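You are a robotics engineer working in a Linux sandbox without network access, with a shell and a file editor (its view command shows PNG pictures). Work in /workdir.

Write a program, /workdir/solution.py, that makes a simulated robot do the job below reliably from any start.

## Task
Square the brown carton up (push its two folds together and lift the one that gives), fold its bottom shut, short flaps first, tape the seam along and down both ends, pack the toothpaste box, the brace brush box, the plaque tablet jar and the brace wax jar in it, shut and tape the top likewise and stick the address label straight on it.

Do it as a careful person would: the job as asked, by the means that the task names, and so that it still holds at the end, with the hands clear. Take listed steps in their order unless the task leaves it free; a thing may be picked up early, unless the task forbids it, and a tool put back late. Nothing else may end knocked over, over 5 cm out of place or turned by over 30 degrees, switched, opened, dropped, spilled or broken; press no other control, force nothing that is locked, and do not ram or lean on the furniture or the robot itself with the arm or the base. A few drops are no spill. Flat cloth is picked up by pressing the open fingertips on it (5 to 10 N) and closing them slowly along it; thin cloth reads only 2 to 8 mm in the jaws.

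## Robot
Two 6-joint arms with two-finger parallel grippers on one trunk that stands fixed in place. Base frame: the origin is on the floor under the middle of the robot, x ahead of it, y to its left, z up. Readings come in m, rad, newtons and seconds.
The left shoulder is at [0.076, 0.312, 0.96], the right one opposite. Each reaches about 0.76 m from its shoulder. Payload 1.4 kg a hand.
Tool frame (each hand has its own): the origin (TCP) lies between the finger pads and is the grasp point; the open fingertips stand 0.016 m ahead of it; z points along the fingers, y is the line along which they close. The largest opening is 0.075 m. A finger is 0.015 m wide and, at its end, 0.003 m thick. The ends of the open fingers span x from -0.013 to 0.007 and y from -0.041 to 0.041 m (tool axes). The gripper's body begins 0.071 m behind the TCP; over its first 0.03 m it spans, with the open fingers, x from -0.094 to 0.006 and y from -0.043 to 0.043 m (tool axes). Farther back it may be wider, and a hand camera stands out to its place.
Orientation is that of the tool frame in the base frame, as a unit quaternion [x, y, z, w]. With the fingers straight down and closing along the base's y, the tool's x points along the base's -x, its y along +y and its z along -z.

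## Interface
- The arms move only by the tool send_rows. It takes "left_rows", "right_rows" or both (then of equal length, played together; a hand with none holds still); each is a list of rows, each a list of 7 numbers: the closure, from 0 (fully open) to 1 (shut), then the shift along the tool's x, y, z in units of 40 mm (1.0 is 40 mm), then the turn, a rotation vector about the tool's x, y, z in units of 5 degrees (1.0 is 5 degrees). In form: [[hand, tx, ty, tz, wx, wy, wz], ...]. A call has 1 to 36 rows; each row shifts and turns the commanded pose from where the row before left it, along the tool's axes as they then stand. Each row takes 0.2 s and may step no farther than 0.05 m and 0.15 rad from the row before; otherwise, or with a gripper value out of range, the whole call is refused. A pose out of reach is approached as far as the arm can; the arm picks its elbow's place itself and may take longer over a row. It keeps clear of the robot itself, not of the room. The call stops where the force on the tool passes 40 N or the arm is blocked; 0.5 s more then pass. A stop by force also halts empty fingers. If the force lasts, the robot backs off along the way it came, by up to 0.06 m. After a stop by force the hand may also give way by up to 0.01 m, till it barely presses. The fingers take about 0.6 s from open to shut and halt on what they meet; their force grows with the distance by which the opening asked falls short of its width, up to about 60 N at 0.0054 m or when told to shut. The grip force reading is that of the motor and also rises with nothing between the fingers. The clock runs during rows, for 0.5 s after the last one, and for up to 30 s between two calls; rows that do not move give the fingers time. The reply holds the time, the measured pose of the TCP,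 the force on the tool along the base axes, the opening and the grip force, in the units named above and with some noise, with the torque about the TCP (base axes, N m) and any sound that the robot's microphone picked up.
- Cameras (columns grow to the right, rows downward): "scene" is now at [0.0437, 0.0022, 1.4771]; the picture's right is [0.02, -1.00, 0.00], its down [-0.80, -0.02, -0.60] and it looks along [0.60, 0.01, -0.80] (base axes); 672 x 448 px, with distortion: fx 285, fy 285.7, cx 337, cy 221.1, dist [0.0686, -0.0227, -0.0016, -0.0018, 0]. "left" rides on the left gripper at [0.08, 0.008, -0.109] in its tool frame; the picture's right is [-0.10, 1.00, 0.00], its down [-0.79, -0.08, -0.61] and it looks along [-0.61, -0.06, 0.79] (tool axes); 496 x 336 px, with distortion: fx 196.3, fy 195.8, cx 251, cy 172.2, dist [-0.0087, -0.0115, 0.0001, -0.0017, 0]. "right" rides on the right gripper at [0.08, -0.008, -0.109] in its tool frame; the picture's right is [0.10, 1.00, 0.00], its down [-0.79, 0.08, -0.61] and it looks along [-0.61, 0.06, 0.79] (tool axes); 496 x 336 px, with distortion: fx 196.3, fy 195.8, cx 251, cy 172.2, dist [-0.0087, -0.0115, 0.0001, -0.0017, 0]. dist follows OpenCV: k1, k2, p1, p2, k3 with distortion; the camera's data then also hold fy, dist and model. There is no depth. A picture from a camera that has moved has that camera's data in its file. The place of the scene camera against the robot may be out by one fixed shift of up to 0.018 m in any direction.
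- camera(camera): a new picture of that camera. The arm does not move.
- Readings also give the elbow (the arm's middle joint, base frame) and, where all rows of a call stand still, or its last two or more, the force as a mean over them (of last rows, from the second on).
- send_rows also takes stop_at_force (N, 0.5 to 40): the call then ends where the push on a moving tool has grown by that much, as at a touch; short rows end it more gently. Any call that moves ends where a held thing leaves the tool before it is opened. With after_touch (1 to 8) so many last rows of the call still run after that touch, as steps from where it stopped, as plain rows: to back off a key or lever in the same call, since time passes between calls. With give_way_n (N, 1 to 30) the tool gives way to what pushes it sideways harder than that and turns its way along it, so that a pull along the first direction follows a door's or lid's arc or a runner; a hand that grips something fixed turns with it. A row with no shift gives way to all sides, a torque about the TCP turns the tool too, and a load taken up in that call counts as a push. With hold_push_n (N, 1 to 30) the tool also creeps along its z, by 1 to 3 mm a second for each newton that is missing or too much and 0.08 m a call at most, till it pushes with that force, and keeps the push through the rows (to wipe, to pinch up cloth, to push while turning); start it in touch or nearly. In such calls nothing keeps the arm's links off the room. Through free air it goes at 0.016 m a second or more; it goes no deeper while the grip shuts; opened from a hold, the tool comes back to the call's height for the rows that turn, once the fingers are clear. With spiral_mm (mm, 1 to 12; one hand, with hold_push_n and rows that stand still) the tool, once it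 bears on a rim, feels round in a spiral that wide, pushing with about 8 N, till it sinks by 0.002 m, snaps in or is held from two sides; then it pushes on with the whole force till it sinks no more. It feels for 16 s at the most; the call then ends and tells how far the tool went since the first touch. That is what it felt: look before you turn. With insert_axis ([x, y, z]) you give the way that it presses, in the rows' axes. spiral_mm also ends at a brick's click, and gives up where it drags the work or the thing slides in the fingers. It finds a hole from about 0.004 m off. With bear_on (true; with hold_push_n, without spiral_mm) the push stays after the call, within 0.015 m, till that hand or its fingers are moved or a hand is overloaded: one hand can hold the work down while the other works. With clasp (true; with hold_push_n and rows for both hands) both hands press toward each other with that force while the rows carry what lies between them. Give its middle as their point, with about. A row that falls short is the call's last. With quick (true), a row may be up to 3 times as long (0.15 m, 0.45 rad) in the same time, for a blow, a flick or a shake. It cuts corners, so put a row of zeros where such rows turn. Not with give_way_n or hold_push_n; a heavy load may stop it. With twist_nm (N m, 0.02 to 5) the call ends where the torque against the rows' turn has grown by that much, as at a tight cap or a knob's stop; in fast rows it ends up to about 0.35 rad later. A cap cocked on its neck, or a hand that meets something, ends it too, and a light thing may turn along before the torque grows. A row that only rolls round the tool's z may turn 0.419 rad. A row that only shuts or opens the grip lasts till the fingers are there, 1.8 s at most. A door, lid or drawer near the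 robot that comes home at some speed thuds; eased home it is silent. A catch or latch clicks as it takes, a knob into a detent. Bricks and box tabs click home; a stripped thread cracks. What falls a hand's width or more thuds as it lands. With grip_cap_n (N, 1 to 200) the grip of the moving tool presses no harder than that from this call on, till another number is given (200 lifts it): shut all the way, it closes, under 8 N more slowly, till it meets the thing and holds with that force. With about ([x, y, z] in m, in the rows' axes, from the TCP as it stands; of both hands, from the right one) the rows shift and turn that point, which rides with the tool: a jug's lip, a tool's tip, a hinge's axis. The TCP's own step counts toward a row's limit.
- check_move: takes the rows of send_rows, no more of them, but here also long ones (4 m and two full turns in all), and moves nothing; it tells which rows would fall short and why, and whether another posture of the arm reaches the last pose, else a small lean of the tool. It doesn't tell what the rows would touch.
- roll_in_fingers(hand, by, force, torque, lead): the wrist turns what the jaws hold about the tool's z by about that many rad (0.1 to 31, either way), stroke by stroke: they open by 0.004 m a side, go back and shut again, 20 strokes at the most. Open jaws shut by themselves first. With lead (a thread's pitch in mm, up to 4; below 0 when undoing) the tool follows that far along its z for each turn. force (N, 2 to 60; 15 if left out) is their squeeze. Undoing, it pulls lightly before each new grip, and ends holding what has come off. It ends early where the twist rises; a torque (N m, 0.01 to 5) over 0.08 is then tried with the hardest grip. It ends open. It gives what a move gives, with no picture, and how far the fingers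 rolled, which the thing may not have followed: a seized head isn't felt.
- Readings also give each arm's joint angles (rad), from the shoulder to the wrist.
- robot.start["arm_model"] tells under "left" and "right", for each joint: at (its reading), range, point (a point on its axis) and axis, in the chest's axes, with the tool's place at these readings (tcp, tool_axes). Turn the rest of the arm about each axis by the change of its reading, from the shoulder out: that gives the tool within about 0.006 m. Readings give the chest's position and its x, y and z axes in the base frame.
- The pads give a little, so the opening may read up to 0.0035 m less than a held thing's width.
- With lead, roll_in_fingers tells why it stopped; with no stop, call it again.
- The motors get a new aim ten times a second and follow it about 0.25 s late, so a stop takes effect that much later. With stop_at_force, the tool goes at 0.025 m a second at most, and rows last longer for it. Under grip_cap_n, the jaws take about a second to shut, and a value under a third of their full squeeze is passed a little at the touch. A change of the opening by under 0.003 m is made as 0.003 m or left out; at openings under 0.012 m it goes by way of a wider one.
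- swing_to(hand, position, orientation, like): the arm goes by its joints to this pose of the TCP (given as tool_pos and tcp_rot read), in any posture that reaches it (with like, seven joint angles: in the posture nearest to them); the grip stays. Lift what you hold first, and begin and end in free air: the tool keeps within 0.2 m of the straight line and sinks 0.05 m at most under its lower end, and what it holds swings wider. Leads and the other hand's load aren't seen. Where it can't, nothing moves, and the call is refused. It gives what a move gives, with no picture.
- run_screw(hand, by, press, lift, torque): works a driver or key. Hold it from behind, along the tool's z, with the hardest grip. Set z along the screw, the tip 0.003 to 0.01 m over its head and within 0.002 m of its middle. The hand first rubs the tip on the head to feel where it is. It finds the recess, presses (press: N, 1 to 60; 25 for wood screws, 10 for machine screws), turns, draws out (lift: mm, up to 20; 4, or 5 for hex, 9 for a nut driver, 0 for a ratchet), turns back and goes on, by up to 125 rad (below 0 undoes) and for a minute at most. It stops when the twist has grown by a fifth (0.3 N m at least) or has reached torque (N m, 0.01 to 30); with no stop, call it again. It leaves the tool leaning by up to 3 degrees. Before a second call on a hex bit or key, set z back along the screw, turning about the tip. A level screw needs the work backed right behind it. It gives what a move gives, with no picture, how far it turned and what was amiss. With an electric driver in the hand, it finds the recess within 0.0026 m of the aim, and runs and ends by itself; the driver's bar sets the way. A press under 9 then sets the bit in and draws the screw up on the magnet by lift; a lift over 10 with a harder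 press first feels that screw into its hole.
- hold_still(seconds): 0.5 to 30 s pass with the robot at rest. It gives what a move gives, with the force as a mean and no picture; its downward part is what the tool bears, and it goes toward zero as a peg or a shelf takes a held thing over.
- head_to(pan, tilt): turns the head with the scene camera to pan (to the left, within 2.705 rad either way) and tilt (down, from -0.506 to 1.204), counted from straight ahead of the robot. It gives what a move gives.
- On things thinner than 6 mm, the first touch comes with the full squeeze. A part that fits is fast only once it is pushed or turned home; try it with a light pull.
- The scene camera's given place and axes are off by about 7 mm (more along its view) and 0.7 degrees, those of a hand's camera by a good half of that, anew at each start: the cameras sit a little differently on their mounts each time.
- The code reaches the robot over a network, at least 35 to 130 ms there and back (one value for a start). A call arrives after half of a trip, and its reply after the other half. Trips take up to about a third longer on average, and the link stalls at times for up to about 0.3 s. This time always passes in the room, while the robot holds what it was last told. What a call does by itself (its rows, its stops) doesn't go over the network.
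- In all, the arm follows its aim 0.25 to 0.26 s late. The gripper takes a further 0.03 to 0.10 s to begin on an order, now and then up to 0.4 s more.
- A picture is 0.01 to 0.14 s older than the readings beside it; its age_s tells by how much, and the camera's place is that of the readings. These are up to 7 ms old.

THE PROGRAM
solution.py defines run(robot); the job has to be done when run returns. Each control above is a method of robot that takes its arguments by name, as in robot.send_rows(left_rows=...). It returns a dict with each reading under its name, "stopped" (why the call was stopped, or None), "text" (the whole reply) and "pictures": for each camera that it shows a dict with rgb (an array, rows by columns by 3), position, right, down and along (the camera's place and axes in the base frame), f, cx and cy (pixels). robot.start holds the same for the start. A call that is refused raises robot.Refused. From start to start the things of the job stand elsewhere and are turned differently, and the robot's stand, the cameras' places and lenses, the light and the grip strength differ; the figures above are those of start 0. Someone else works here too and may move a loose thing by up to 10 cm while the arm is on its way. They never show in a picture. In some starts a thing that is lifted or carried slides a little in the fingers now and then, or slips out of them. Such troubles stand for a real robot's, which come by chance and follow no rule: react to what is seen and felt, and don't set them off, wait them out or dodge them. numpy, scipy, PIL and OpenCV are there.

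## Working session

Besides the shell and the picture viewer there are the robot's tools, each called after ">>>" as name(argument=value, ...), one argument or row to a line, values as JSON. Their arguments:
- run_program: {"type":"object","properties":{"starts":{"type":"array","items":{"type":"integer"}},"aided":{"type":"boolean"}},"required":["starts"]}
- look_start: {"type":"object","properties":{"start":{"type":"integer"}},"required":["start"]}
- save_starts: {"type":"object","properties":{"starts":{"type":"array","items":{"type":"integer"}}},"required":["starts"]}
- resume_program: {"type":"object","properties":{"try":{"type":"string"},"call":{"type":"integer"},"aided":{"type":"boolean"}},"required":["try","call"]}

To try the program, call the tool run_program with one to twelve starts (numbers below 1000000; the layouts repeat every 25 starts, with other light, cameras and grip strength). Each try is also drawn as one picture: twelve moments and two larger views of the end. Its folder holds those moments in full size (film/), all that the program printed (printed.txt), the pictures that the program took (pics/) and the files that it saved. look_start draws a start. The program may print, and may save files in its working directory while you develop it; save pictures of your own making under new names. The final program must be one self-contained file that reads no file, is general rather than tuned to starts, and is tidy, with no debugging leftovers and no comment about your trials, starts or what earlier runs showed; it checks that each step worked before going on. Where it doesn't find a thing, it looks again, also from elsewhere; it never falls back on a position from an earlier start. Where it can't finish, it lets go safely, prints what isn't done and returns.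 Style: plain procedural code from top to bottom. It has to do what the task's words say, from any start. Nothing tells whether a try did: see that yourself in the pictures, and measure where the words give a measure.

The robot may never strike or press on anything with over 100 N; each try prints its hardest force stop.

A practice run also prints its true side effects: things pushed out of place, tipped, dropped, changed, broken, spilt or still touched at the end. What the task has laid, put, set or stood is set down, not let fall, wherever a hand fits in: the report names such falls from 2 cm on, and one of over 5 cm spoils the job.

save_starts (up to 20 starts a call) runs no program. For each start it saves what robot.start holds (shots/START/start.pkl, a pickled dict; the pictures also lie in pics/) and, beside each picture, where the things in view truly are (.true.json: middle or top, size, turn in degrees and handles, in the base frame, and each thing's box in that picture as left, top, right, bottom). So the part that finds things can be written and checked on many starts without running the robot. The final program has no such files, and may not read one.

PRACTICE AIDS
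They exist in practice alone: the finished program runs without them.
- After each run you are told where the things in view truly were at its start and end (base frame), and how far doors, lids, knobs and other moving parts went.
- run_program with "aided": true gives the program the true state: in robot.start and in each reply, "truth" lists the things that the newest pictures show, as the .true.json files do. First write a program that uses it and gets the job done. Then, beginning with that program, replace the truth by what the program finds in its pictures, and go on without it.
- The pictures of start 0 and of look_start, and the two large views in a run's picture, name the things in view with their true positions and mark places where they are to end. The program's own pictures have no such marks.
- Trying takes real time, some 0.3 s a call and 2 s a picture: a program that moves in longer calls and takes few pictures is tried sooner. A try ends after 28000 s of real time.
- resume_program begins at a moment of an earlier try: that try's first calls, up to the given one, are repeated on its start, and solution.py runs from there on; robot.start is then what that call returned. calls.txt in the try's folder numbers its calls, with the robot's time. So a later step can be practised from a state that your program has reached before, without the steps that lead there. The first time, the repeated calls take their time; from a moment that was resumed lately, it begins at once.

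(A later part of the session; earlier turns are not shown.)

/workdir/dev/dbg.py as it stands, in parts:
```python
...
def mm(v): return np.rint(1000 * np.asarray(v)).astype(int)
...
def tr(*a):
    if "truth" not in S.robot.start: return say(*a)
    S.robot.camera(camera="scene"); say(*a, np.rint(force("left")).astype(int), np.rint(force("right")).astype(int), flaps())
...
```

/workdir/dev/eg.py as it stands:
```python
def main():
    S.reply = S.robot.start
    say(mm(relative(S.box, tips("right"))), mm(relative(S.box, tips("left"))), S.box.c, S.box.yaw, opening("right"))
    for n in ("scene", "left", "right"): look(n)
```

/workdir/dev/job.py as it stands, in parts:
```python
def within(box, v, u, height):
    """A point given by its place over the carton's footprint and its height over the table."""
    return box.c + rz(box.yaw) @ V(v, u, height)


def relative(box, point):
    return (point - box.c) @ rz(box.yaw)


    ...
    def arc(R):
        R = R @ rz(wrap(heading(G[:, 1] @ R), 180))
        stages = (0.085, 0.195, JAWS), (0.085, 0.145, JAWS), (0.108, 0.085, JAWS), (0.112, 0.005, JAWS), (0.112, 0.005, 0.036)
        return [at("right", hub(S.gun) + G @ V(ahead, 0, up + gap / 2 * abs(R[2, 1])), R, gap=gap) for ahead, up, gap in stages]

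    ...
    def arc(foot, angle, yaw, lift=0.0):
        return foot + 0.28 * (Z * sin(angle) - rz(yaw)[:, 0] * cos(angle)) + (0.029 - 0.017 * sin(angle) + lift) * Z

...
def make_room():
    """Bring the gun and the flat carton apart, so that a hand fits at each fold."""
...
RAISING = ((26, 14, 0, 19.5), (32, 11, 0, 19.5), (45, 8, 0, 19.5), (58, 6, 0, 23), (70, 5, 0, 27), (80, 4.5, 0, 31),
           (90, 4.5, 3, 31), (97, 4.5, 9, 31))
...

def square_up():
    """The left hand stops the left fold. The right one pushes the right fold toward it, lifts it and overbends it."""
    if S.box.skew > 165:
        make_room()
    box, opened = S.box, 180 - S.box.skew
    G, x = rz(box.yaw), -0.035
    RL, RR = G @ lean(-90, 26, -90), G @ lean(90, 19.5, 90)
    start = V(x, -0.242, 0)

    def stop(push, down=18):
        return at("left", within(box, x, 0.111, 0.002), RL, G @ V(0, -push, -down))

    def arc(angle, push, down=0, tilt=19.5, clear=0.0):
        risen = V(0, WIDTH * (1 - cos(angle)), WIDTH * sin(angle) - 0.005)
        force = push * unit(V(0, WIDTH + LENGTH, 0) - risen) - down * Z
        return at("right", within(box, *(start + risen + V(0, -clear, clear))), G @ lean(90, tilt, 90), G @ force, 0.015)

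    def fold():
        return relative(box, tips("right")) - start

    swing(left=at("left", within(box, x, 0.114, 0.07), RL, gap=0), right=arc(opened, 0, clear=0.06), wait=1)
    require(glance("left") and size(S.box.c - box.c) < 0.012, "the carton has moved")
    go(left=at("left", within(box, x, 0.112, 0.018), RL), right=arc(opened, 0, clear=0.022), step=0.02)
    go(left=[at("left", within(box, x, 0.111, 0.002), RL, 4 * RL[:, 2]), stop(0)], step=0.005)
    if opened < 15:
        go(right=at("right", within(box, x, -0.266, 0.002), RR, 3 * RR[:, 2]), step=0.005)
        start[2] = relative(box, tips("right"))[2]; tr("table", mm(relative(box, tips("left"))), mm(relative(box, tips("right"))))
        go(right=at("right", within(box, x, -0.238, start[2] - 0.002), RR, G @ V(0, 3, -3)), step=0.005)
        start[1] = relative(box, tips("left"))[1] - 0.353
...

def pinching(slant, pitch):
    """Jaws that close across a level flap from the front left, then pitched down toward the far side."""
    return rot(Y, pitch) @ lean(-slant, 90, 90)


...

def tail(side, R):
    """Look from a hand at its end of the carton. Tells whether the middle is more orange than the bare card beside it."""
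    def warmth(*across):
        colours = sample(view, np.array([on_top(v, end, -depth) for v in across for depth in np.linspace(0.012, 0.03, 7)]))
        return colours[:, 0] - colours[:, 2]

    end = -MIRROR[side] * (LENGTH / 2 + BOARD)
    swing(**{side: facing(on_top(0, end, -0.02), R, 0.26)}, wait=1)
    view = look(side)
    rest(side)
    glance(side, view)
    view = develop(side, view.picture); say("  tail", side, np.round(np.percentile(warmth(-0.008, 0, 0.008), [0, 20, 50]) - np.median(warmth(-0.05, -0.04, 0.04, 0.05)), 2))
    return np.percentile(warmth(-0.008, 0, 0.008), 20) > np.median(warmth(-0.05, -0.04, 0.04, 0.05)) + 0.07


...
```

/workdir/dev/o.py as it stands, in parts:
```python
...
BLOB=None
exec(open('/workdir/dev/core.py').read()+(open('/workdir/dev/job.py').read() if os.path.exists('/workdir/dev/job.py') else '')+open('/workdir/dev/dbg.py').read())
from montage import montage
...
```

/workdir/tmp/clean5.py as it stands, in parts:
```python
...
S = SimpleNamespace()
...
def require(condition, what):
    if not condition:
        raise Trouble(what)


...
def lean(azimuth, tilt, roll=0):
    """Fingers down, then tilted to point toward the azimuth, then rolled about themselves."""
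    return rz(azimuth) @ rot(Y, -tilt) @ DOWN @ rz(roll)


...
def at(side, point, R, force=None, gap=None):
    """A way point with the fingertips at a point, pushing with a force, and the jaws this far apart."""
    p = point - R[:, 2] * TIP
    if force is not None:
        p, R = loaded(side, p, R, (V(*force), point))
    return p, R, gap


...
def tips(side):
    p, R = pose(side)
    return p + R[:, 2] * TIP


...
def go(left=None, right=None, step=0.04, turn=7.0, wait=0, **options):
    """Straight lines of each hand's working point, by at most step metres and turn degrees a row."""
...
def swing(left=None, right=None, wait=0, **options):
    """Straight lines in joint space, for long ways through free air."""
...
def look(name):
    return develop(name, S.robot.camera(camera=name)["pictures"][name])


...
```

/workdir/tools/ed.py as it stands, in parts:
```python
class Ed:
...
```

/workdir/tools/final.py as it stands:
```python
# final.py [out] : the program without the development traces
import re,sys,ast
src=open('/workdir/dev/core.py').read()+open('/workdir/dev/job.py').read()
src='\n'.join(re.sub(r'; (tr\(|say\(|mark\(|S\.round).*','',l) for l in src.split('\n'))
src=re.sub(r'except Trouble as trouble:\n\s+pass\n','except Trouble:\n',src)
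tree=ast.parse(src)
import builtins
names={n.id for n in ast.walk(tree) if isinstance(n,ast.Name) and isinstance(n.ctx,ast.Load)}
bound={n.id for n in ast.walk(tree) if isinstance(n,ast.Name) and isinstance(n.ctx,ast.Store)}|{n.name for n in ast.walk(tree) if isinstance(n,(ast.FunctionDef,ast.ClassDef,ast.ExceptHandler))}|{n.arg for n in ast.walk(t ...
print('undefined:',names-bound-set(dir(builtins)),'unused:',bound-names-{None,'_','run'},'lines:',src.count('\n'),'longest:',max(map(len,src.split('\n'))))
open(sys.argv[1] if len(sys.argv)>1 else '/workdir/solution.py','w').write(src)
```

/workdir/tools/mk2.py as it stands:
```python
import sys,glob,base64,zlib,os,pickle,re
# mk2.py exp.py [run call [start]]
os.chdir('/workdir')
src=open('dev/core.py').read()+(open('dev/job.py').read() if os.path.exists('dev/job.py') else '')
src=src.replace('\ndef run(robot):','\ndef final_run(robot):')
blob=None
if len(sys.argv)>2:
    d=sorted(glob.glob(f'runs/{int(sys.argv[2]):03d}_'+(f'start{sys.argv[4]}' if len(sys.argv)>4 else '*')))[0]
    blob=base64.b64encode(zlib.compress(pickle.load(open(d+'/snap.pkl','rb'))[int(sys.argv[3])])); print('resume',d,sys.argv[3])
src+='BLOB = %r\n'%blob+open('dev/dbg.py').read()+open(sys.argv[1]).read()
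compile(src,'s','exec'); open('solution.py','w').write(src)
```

```bash
cd /workdir && for r in 132 137 138; do for d in runs/${r}_start*; do echo -n "$d "; grep -E "^\[[0-9]+\] (10|20|97|free|139) " $d/log.txt | head -5 | sed 's/^\[[0-9]*\] //' | tr '\n' ' '; echo; done; done
```

```text
runs/132_start2402 10 [-3  5 19] 20 [-2 11 43] 97 [  0 144 133] free [  0 159 132] 139 [  1 237  94] 
runs/132_start2503 10 [ 3  5 21] 20 [ 4  7 41] 97 [  1 145 134] free [  2 158 133] 139 [  1 239  96] 
runs/132_start2605 10 [ 3  7 22] 20 [ 5 13 46] 97 [  0 144 132] free [  1 158 130] 139 [  0 237  93] 
runs/132_start2708 10 [ 2  5 19] 20 [ 4 11 44] 97 [  4 142 136] free [  5 163 133] 139 [  4 239  97] 
runs/132_start2811 10 [ 3  7 20] 20 [ 3 13 45] 97 [  1 143 132] free [  1 157 131] 139 [  0 238  94] 
runs/132_start2913 10 [ 2  6 19] 20 [ 3 13 44] 97 [  2 145 133] free [  2 161 131] 139 [  1 237  94] 
runs/132_start3014 10 [ 0  6 18] 20 [ 1 11 41] 97 [  0 142 135] free [  0 163 133] 139 [  2 237  97] 
runs/132_start3118 10 [ 1  6 18] 20 [ 1 11 43] 97 [  2 143 136] free [  3 165 133] 139 [  1 237  98] 
runs/132_start3219 10 [-3  4 19] 20 [-2  9 39] 97 [  1 144 136] free [  2 161 134] 139 [  1 239  97] 
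runs/132_start3321 10 [ 4  5 20] 20 [ 5 12 45] 97 [  5 142 135] free [  5 162 133] 139 [ -3 237  96] 
runs/132_start3422 10 [ 0  6 21] 20 [ 0 11 43] 97 [  1 143 134] free [  2 160 132] 139 [  1 238  96] 
runs/132_start3523 10 [ 1  6 20] 20 [ 1 12 44] 97 [ -2 141 133] free [ -2 161 131] 139 [ -2 239  95] 
runs/137_start3600 10 [ 2  5 17] 20 [ 2 11 40] 97 [  2 143 134] free [  3 161 132] 139 [  3 240  95] 
runs/137_start3701 10 [ 4  5 20] 20 [ 5  7 41] 97 [  3 143 134] free [  3 159 133] 139 [  2 238  96] 
runs/137_start3804 10 [ 3  6 17] 20 [ 4 11 41] 97 [  2 145 134] free [  3 164 132] 139 [  7 239  97] 
runs/137_start3906 10 [ 3  5 18] 20 [ 3  6 39] 97 [  6 142 134] free [  8 159 133] 139 [ -1 242  96] 
runs/137_start4007 10 [-2  7 20] 20 [-2 14 42] 97 [ -2 144 133] free [ -1 165 131] 139 [ -2 238  95] 
runs/137_start4109 10 [ 4  6 21] 20 [ 6 10 41] 97 [  3 144 135] free [  3 161 133] 139 [  2 240  96] 
runs/137_start4210 10 [ 5  8 21] 20 [ 6 14 44] 97 [  2 144 135] free [  2 164 133] 139 [  3 240  97] 
runs/137_start4312 10 [ 3  5 19] 20 [ 6  7 41] 97 [  3 144 135] free [  4 162 133] 139 [  3 240  97] 
runs/137_start4415 10 [ 1  6 19] 20 [ 1 11 44] 97 [  0 142 135] free [  1 163 132] 139 [ -1 236  96] 
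runs/137_start4516 10 [ 3  5 19] 20 [ 4 11 44] 97 [  3 142 136] free [  3 160 134] 139 [  3 238  97] 
runs/137_start4617 10 [-1  5 18] 20 [-1 10 41] 97 [  3 143 135] free [  3 160 133] 139 [  3 239  96] 
runs/137_start4720 10 [-1  6 19] 20 [-1 12 43] 97 [  5 143 135] free [  6 160 134] 139 [  1 238  97] 
runs/138_start4802 10 [-1  7 20] 20 [-1 13 45] 97 [  0 143 133] free [  1 159 132] 139 [ -2 238  95] 
runs/138_start4903 10 [ 5  5 20] 20 [ 6  8 42] 97 [  3 145 133] free [  4 157 132] 139 [  0 239  95] 
runs/138_start5005 10 [ 4  7 21] 20 [ 6 14 46] 97 [  0 142 131] free [  1 159 129] 139 [ -1 236  92] 
runs/138_start5108 10 [ 0  5 19] 20 [ 2 10 42] 97 [  1 143 136] free [  2 164 133] 139 [  5 240  98] 
runs/138_start5211 10 [ 4  7 21] 20 [ 5 13 46] 97 [  2 144 133] free [  2 158 132] 139 [  1 237  95] 
runs/138_start5313 10 [ 3  6 19] 20 [ 5  8 41] 97 [  2 145 135] free [  3 160 133] 139 [  2 238  96] 
runs/138_start5414 10 [ 0  6 17] 20 [ 0 10 39] 97 [  1 143 135] free [  2 164 133] 139 [ -2 237  96] 
runs/138_start5518 10 [ 2  6 20] 20 [ 4  7 41] 97 [ 15 133 136] free [  9 159 134] 139 [ -5 225  68] 
runs/138_start5619 10 [ 1  5 21] 20 [-1 10 43] 97 [  1 143 136] free [  2 160 134] 139 [  4 239  97] 
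runs/138_start5721 10 [ 1  6 20] 20 [ 2 11 42] 97 [  2 142 135] free [  2 160 132] 139 [ -1 237  96] 
runs/138_start5822 10 [ 1  6 21] 20 [ 2 11 43] 97 [  1 143 135] free [  2 160 133] 139 [  2 239  97] 
runs/138_start5924 10 [ 2  5 18] 20 [ 3  7 39] 97 [  3 145 135] free [  4 159 134] 139 [  2 241  97] 
```

```bash
cd /workdir && cp dev/job.py tmp/job_138.py && python3 - <<'E'
import sys
sys.path.insert(0,'tools'); from ed import Ed
e=Ed('job')
e('''    def arc(angle, push, down=0, tilt=19.5, clear=0.0):''','''    def arc(angle, push, down=0, tilt=19.5, clear=0.0, gap=0.015):''')
e('''G @ lean(90, tilt, 90), G @ force, 0.015)

    def fold():
        return relative(box, tips("right")) - start
''','''G @ lean(90, tilt, 90), G @ force, gap)

    def fold():
        return relative(box, tips("right")) - start

    def straddle(angle):
        go(right=[arc(angle, 3, -3, 31, gap=0.035)] * 3 + [arc(angle, 4.5, 2, 31, gap=0.035), arc(angle, 4.5, 2, 31)], step=0.004, turn=2.3); tr("straddle", mm(fold()))
''')
e('''        require(fold()[1] < 0.035, "the finger slipped off the carton's fold")
''','''        require(fold()[1] < 0.035, "the finger slipped off the carton's fold")
    else:
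        straddle(opened)
''')
e('''step=0.01, turn=2.3); tr("97", mm(fold()))
''','''step=0.01, turn=2.3); tr("97", mm(fold()))
    if fold()[1] < 0.138:
        straddle(90)
        go(right=arc(*RAISING[-1]), step=0.005); tr("97b", mm(fold()))
    require(fold()[2] > 0.115, "the finger slipped off the carton's fold")
''')
E
cat tools/ed.py; grep -n "def tr" -A8 dev/dbg.py
python3 - <<'E'
import re
s=open('/workdir/dev/job.py').read()
a=s.index('def square_up():'); b=s.index('def pinching')
f=s[a:b]
f=f.replace('''    if S.box.skew > 165:
        make_room()
''','')
i=f.index('    swing(left=at("left", within(box, x, 0.114'); j=f.index('    if fold()[1] < 0.138')
f=f[:i]+'    start[1], start[2] = -0.241, -0.001\n'+f[j:]
f=f.replace('def square_up','def tail').replace('tr("97b", mm(fold()))','tr("97b", mm(fold())); look("right")').replace('tr("straddle", mm(fold()))','tr("straddle", mm(fold())); look("right")')
open('/workdir/dev/eg.py','w').write(f+'''
def main():
    S.reply = S.robot.start
    tail()
''')
E
python3 tools/mk2.py dev/eg.py 138 42 5518
```

```text
class Ed:
    def __init__(s,p): s.p='/workdir/dev/'+p+'.py'; s.s=open(s.p).read()
    def __call__(s,a,b,n=1):
        assert s.s.count(a)==n,(a,s.s.count(a)); s.s=s.s.replace(a,b); s.save()
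    def span(s,a,b,new):
        i=s.s.index(a); j=s.s.index(b,i); s.s=s.s[:i]+new+s.s[j:]; s.save()
    def save(s): open(s.p,'w').write(s.s)
39:def tr(*a):
40-    if "truth" not in S.robot.start: return say(*a)
41-    S.robot.camera(camera="scene"); say(*a, np.rint(force("left")).astype(int), np.rint(force("right")).astype(int), flaps())
42-def mark(name):
43-    b = S.box; seen = {t["name"][13:]: t for t in getattr(S, "seen", []) if t["name"].startswith("brown carton")}
44-    q = carton_quads(b); walls = q[::3].mean(1)
45-    e = [min((walls - t["centre"] for t in [t]).__next__(), key=size) for k, t in seen.items() if k in ("", "back wall", "left wall", "right wall")]
46-    say("MARK", name, mm(b.c[:2]), f"yaw {b.yaw:.1f} skew {b.skew:.1f}", np.rint(b.upper).astype(int), "err", mm(np.median(e, 0)) if e else "", flaps())
47-_sight = sight
resume runs/138_start5518 42
```

>>> resume_program(
  try="138_start5518",
  call=42,
)

```text
start 5518: the program ran to its end; ended at 117 s after 14 calls; force stops 0; side effects: none; picture: runs/140_start5518/film.png
truly, at the start (base frame, m): brown carton middle [0.508, 0.019, 0.742], turned -91.0 degrees; toothpaste box middle [0.665, 0.252, 0.759], turned -92.0 degrees; brown carton inside top [0.463, 0.02, 0.813], turned -91.0 degrees; brace brush box middle [0.582, 0.255, 0.755], turned -92.0 degrees; plaque tablet jar middle [0.488, 0.297, 0.764], turned -92.0 degrees; brace wax jar middle [0.486, 0.219, 0.76], turned -92.0 degrees; address label middle [0.548, -0.487, 0.815], turned -85.0 degrees; folded teal t-shirt middle [0.544, 0.482, 0.792], turned -90.0 degrees; folded teal t-shirt middle [0.545, 0.483, 0.771], turned -89.0 degrees; brown carton back bottom flap middle [0.419, -0.12, 0.751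], turned to 0.0 degrees (shut 90.0, open 0.0); folded teal t-shirt middle [0.549, 0.476, 0.75], turned -91.0 degrees; brown carton front bottom flap middle [0.421, 0.02, 0.742], turned to 0.0 degrees (shut 90.0, open 0.0); brown carton left bottom flap middle [0.426, 0.05, 0.748], turned to 0.0 degrees (shut 90.0, open 0.0); brown carton back wall middle [0.506, -0.121, 0.751], turned to 178.0 degrees (shut 90.0, open 0.0); brown carton left wall middle [0.508, 0.049, 0.748], turned to 2.0 degrees (shut 90.0, open 0.0); brown carton back top flap middle [0.592, -0.122, 0.751], turned to 0.0 degrees (shut 90.0, open 0.0)
truly, at the end (base frame, m): brown carton middle [0.47, 0.018, 0.742], turned -90.0 degrees; toothpaste box middle [0.665, 0.252, 0.759], turned -92.0 degrees; brace brush box middle [0.582, 0.255, 0.755], turned -92.0 degrees; plaque tablet jar middle [0.488, 0.297, 0.764], turned -92.0 degrees; brace wax jar middle [0.486, 0.219, 0.76], turned -92.0 degrees; address label middle [0.548, -0.487, 0.815], turned -85.0 degrees; folded teal t-shirt middle [0.544, 0.482, 0.792], turned -90.0 degrees; folded teal t-shirt middle [0.545, 0.483, 0.771], turned -89.0 degrees; folded teal t-shirt middle [0.549, 0.476, 0.75], turned -91.0 degrees; label feeder middle [0.579, -0.484, 0.777], turned -85.0 degrees; brown carton left bottom flap middle [0.388, 0.11, 0.813], turned to -0.0 degrees (shut 90.0, open 0.0); red tape gun middle [0.552, -0.332, 0.769], turned -2.0 degrees; brown carton right bottom flap middle [0.388, -0.094, 0.812], turned to -0.1 degrees (shut 90.0, open 0.0)
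truly, parts that move: brown carton back bottom flap turns from 90 (shut) to 0 (open) degrees: 0 at the start, 0 to 0.1 on the way, 0.1 at the end; brown carton front bottom flap turns from 90 (shut) to 0 (open) degrees: 0 at the start, 0 to 1.1 on the way, 1.1 at the end; brown carton left bottom flap turns from 90 (shut) to 0 (open) degrees: 0 at the start, 0 to 0 on the way, -0 at the end; brown carton back wall turns from 90 (shut) to 0 (open) degrees: 178 at the start, 45 to 178 on the way, 98.4 at the end; brown carton left wall turns from 90 (shut) to 0 (open) degrees: 2 at the start, 2 to 135 on the way, 81.6 at the end; brown carton back top flap turns from 90 (shut) to 0 (open) degrees: 0 at the start, 0 to 0 on the way, 0 at the end; brown carton right wall turns from 90 (shut) to 0 (open) degrees: 88.4 at the start, 81.6 to 135 on the way, 81.6 at the end; brown carton right bottom flap turns from 90 (shut) to 0 (open) degrees: -0.1 at the start, -0.1 to -0.1 on the way, -0.1 at the end
```

```bash
cd /workdir && cat runs/140_start5518/log.txt; cat > dev/eg.py <<'E'
def main():
    S.reply = S.robot.start
    square_up()
E
python3 tools/mk2.py dev/eg.py 138 59 5518
```

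```text
[43] straddle [  1 146 137]
[45] 97b [  0 148 136]
[47] free [  1 164 133]
[48] 139 [  1 232  98]
[51]   scene ['41/68', '41/67', '16/37', '39/65', '42/67'] 0.86
[56]   sight left 40/0.40/77 [ 0 -1 -1] [-0.1  0.   0.2] [0 0]
[56]   sight right 44/0.52/95 [-1  1  0] [ 0.1 -0.1  0.1] [ 0 -1]
[56]   felt 132 -3
resume runs/138_start5518 59
```

>>> resume_program(
  try="138_start5518",
  call=59,
)

```text
start 5518: the program ran to its end; ended at 170 s after 16 calls; force stops 0; side effects: none; picture: runs/141_start5518/film.png
truly, at the start (base frame, m): brown carton middle [0.508, 0.019, 0.742], turned -91.0 degrees; toothpaste box middle [0.665, 0.252, 0.759], turned -92.0 degrees; brown carton inside top [0.463, 0.02, 0.813], turned -91.0 degrees; brace brush box middle [0.582, 0.255, 0.755], turned -92.0 degrees; plaque tablet jar middle [0.488, 0.297, 0.764], turned -92.0 degrees; brace wax jar middle [0.486, 0.219, 0.76], turned -92.0 degrees; address label middle [0.548, -0.487, 0.815], turned -85.0 degrees; folded teal t-shirt middle [0.544, 0.482, 0.792], turned -90.0 degrees; folded teal t-shirt middle [0.545, 0.483, 0.771], turned -89.0 degrees; brown carton back bottom flap middle [0.419, -0.12, 0.751], turned to 0.0 degrees (shut 90.0, open 0.0); folded teal t-shirt middle [0.549, 0.476, 0.75], turned -91.0 degrees; brown carton front bottom flap middle [0.421, 0.02, 0.742], turned to 0.0 degrees (shut 90.0, open 0.0); brown carton left bottom flap middle [0.426, 0.05, 0.748], turned to 0.0 degrees (shut 90.0, open 0.0); brown carton back wall middle [0.506, -0.121, 0.751], turned to 178.0 degrees (shut 90.0, open 0.0); brown carton left wall middle [0.508, 0.049, 0.748], turned to 2.0 degrees (shut 90.0, open 0.0); brown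 carton back top flap middle [0.592, -0.122, 0.751], turned to 0.0 degrees (shut 90.0, open 0.0)
truly, at the end (base frame, m): brown carton middle [0.478, 0.1, 0.742], turned -97.0 degrees; toothpaste box middle [0.672, 0.275, 0.759], turned -98.0 degrees; brace brush box middle [0.589, 0.285, 0.755], turned -97.0 degrees; plaque tablet jar middle [0.5, 0.337, 0.764], turned -97.0 degrees; brace wax jar middle [0.488, 0.264, 0.76], turned -98.0 degrees; address label middle [0.548, -0.487, 0.815], turned -85.0 degrees; brown carton left bottom flap middle [0.409, 0.204, 0.813], turned to 0.0 degrees (shut 90.0, open 0.0); folded teal t-shirt middle [0.544, 0.483, 0.792], turned -90.0 degrees; folded teal t-shirt middle [0.545, 0.483, 0.771], turned -89.0 degrees; folded teal t-shirt middle [0.549, 0.476, 0.75], turned -92.0 degrees; brown carton left wall middle [0.49, 0.193, 0.813], turned to 83.3 degrees (shut 90.0, open 0.0); brown carton back bottom flap middle [0.391, 0.095, 0.884], turned to 0.0 degrees (shut 90.0, open 0.0); label feeder middle [0.579, -0.484, 0.777], turned -85.0 degrees; red tape gun middle [0.552, -0.332, 0.769], turned -2.0 degrees; white goods tray middle [0.575, 0.288, 0.745], turned -98.0 degrees
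truly, parts that move: brown carton back bottom flap turns from 90 (shut) to 0 (open) degrees: 0 at the start, 0 to 0 on the way, 0 at the end; brown carton front bottom flap turns from 90 (shut) to 0 (open) degrees: 0 at the start, 0 to 1.6 on the way, 1.2 at the end; brown carton left bottom flap turns from 90 (shut) to 0 (open) degrees: 0 at the start, 0 to 0 on the way, 0 at the end; brown carton back wall turns from 90 (shut) to 0 (open) degrees: 178 at the start, 45 to 178 on the way, 96.7 at the end; brown carton left wall turns from 90 (shut) to 0 (open) degrees: 2 at the start, 2 to 135 on the way, 83.3 at the end; brown carton back top flap turns from 90 (shut) to 0 (open) degrees: 0 at the start, 0 to 0 on the way, 0 at the end; brown carton right wall turns from 90 (shut) to 0 (open) degrees: 88.4 at the start, 41.4 to 135 on the way, 83.3 at the end; brown carton right bottom flap turns from 90 (shut) to 0 (open) degrees: -0.1 at the start, -0.1 to -0.1 on the way, -0.1 at the end
```

```bash
cd /workdir && cat runs/141_start5518/log.txt; python3 tools/mk2.py dev/eg.py 138 81 5518
```

```text
[61]   sight left 50/0.43/89 [0 0 0] [-0.2 -0.2 -0.1] [0 0]
[64] straddle [-4 45 97]
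[65] 97 [  0 156 144]
[66] free [  0 166 143]
[67] 139 [  6 236 107]
[70]   scene ['30/58', '27/53', '28/56', '28/55', '27/55'] 0.65
[75]   sight left 41/0.49/97 [-2  0  1] [-0.2 -0.2  0.3] [ 1 -1]
[75]   sight right 41/0.47/83 [0 1 0] [-0.   0.1  0.1] [0 0]
[75]   felt 127 11
resume runs/138_start5518 81
```

>>> resume_program(
  try="138_start5518",
  call=81,
)

```text
start 5518: the program ran to its end; ended at 225 s after 16 calls; force stops 0; side effects: none; picture: runs/142_start5518/film.png
truly, at the start (base frame, m): brown carton middle [0.508, 0.019, 0.742], turned -91.0 degrees; toothpaste box middle [0.665, 0.252, 0.759], turned -92.0 degrees; brown carton inside top [0.463, 0.02, 0.813], turned -91.0 degrees; brace brush box middle [0.582, 0.255, 0.755], turned -92.0 degrees; plaque tablet jar middle [0.488, 0.297, 0.764], turned -92.0 degrees; brace wax jar middle [0.486, 0.219, 0.76], turned -92.0 degrees; address label middle [0.548, -0.487, 0.815], turned -85.0 degrees; folded teal t-shirt middle [0.544, 0.482, 0.792], turned -90.0 degrees; folded teal t-shirt middle [0.545, 0.483, 0.771], turned -89.0 degrees; brown carton back bottom flap middle [0.419, -0.12, 0.751], turned to 0.0 degrees (shut 90.0, open 0.0); folded teal t-shirt middle [0.549, 0.476, 0.75], turned -91.0 degrees; brown carton front bottom flap middle [0.421, 0.02, 0.742], turned to 0.0 degrees (shut 90.0, open 0.0); brown carton left bottom flap middle [0.426, 0.05, 0.748], turned to 0.0 degrees (shut 90.0, open 0.0); brown carton back wall middle [0.506, -0.121, 0.751], turned to 178.0 degrees (shut 90.0, open 0.0); brown carton left wall middle [0.508, 0.049, 0.748], turned to 2.0 degrees (shut 90.0, open 0.0); brown carton back top flap middle [0.592, -0.122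, 0.751], turned to 0.0 degrees (shut 90.0, open 0.0)
truly, at the end (base frame, m): brown carton middle [0.48, 0.109, 0.742], turned -100.0 degrees; toothpaste box middle [0.672, 0.277, 0.759], turned -100.0 degrees; brace brush box middle [0.591, 0.29, 0.755], turned -99.0 degrees; plaque tablet jar middle [0.502, 0.342, 0.764], turned -99.0 degrees; brace wax jar middle [0.493, 0.284, 0.76], turned -101.0 degrees; address label middle [0.548, -0.487, 0.815], turned -85.0 degrees; brown carton left bottom flap middle [0.416, 0.216, 0.813], turned to 0.6 degrees (shut 90.0, open 0.0); folded teal t-shirt middle [0.547, 0.488, 0.792], turned -93.0 degrees; folded teal t-shirt middle [0.545, 0.486, 0.771], turned -92.0 degrees; folded teal t-shirt middle [0.551, 0.478, 0.75], turned -95.0 degrees; brown carton back bottom flap middle [0.393, 0.109, 0.885], turned to 0.1 degrees (shut 90.0, open 0.0); brown carton left wall middle [0.497, 0.202, 0.813], turned to 83.5 degrees (shut 90.0, open 0.0); label feeder middle [0.579, -0.484, 0.777], turned -85.0 degrees; red tape gun middle [0.552, -0.332, 0.769], turned -2.0 degrees; brown carton front bottom flap middle [0.395, 0.124, 0.742], turned to 1.1 degrees (shut 90.0, open 0.0); brown carton back wall middle [0.478, 0.094, 0.885], turned to 96.5 degrees (shut 90.0, open 0.0)
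truly, parts that move: brown carton back bottom flap turns from 90 (shut) to 0 (open) degrees: 0 at the start, 0 to 0.1 on the way, 0.1 at the end; brown carton front bottom flap turns from 90 (shut) to 0 (open) degrees: 0 at the start, 0 to 1.2 on the way, 1.1 at the end; brown carton left bottom flap turns from 90 (shut) to 0 (open) degrees: 0 at the start, 0 to 0.6 on the way, 0.6 at the end; brown carton back wall turns from 90 (shut) to 0 (open) degrees: 178 at the start, 45 to 178 on the way, 96.5 at the end; brown carton left wall turns from 90 (shut) to 0 (open) degrees: 2 at the start, 2 to 135 on the way, 83.5 at the end; brown carton back top flap turns from 90 (shut) to 0 (open) degrees: 0 at the start, 0 to 0 on the way, 0 at the end; brown carton left top flap turns from 90 (shut) to 0 (open) degrees: 1.5 at the start, 0.9 to 1.5 on the way, 0.9 at the end; brown carton right wall turns from 90 (shut) to 0 (open) degrees: 46.5 at the start, 18.1 to 135 on the way, 83.5 at the end
```

```bash
cd /workdir && python3 tools/final.py && cp solution.py tmp/clean6.py && wc solution.py && grep -n "tr(\|say(\|mark(\|print(" solution.py
```

```text
undefined: set() unused: set() lines: 2080 longest: 150
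  2080  13902 101697 solution.py
2074:            print(f"The tape gun is not put back, because {trouble}.")
2077:        print("The carton is packed, taped and labelled.")
2080:        print(f"Stopped because {trouble}. Not done: {', '.join(undone)}.")
```

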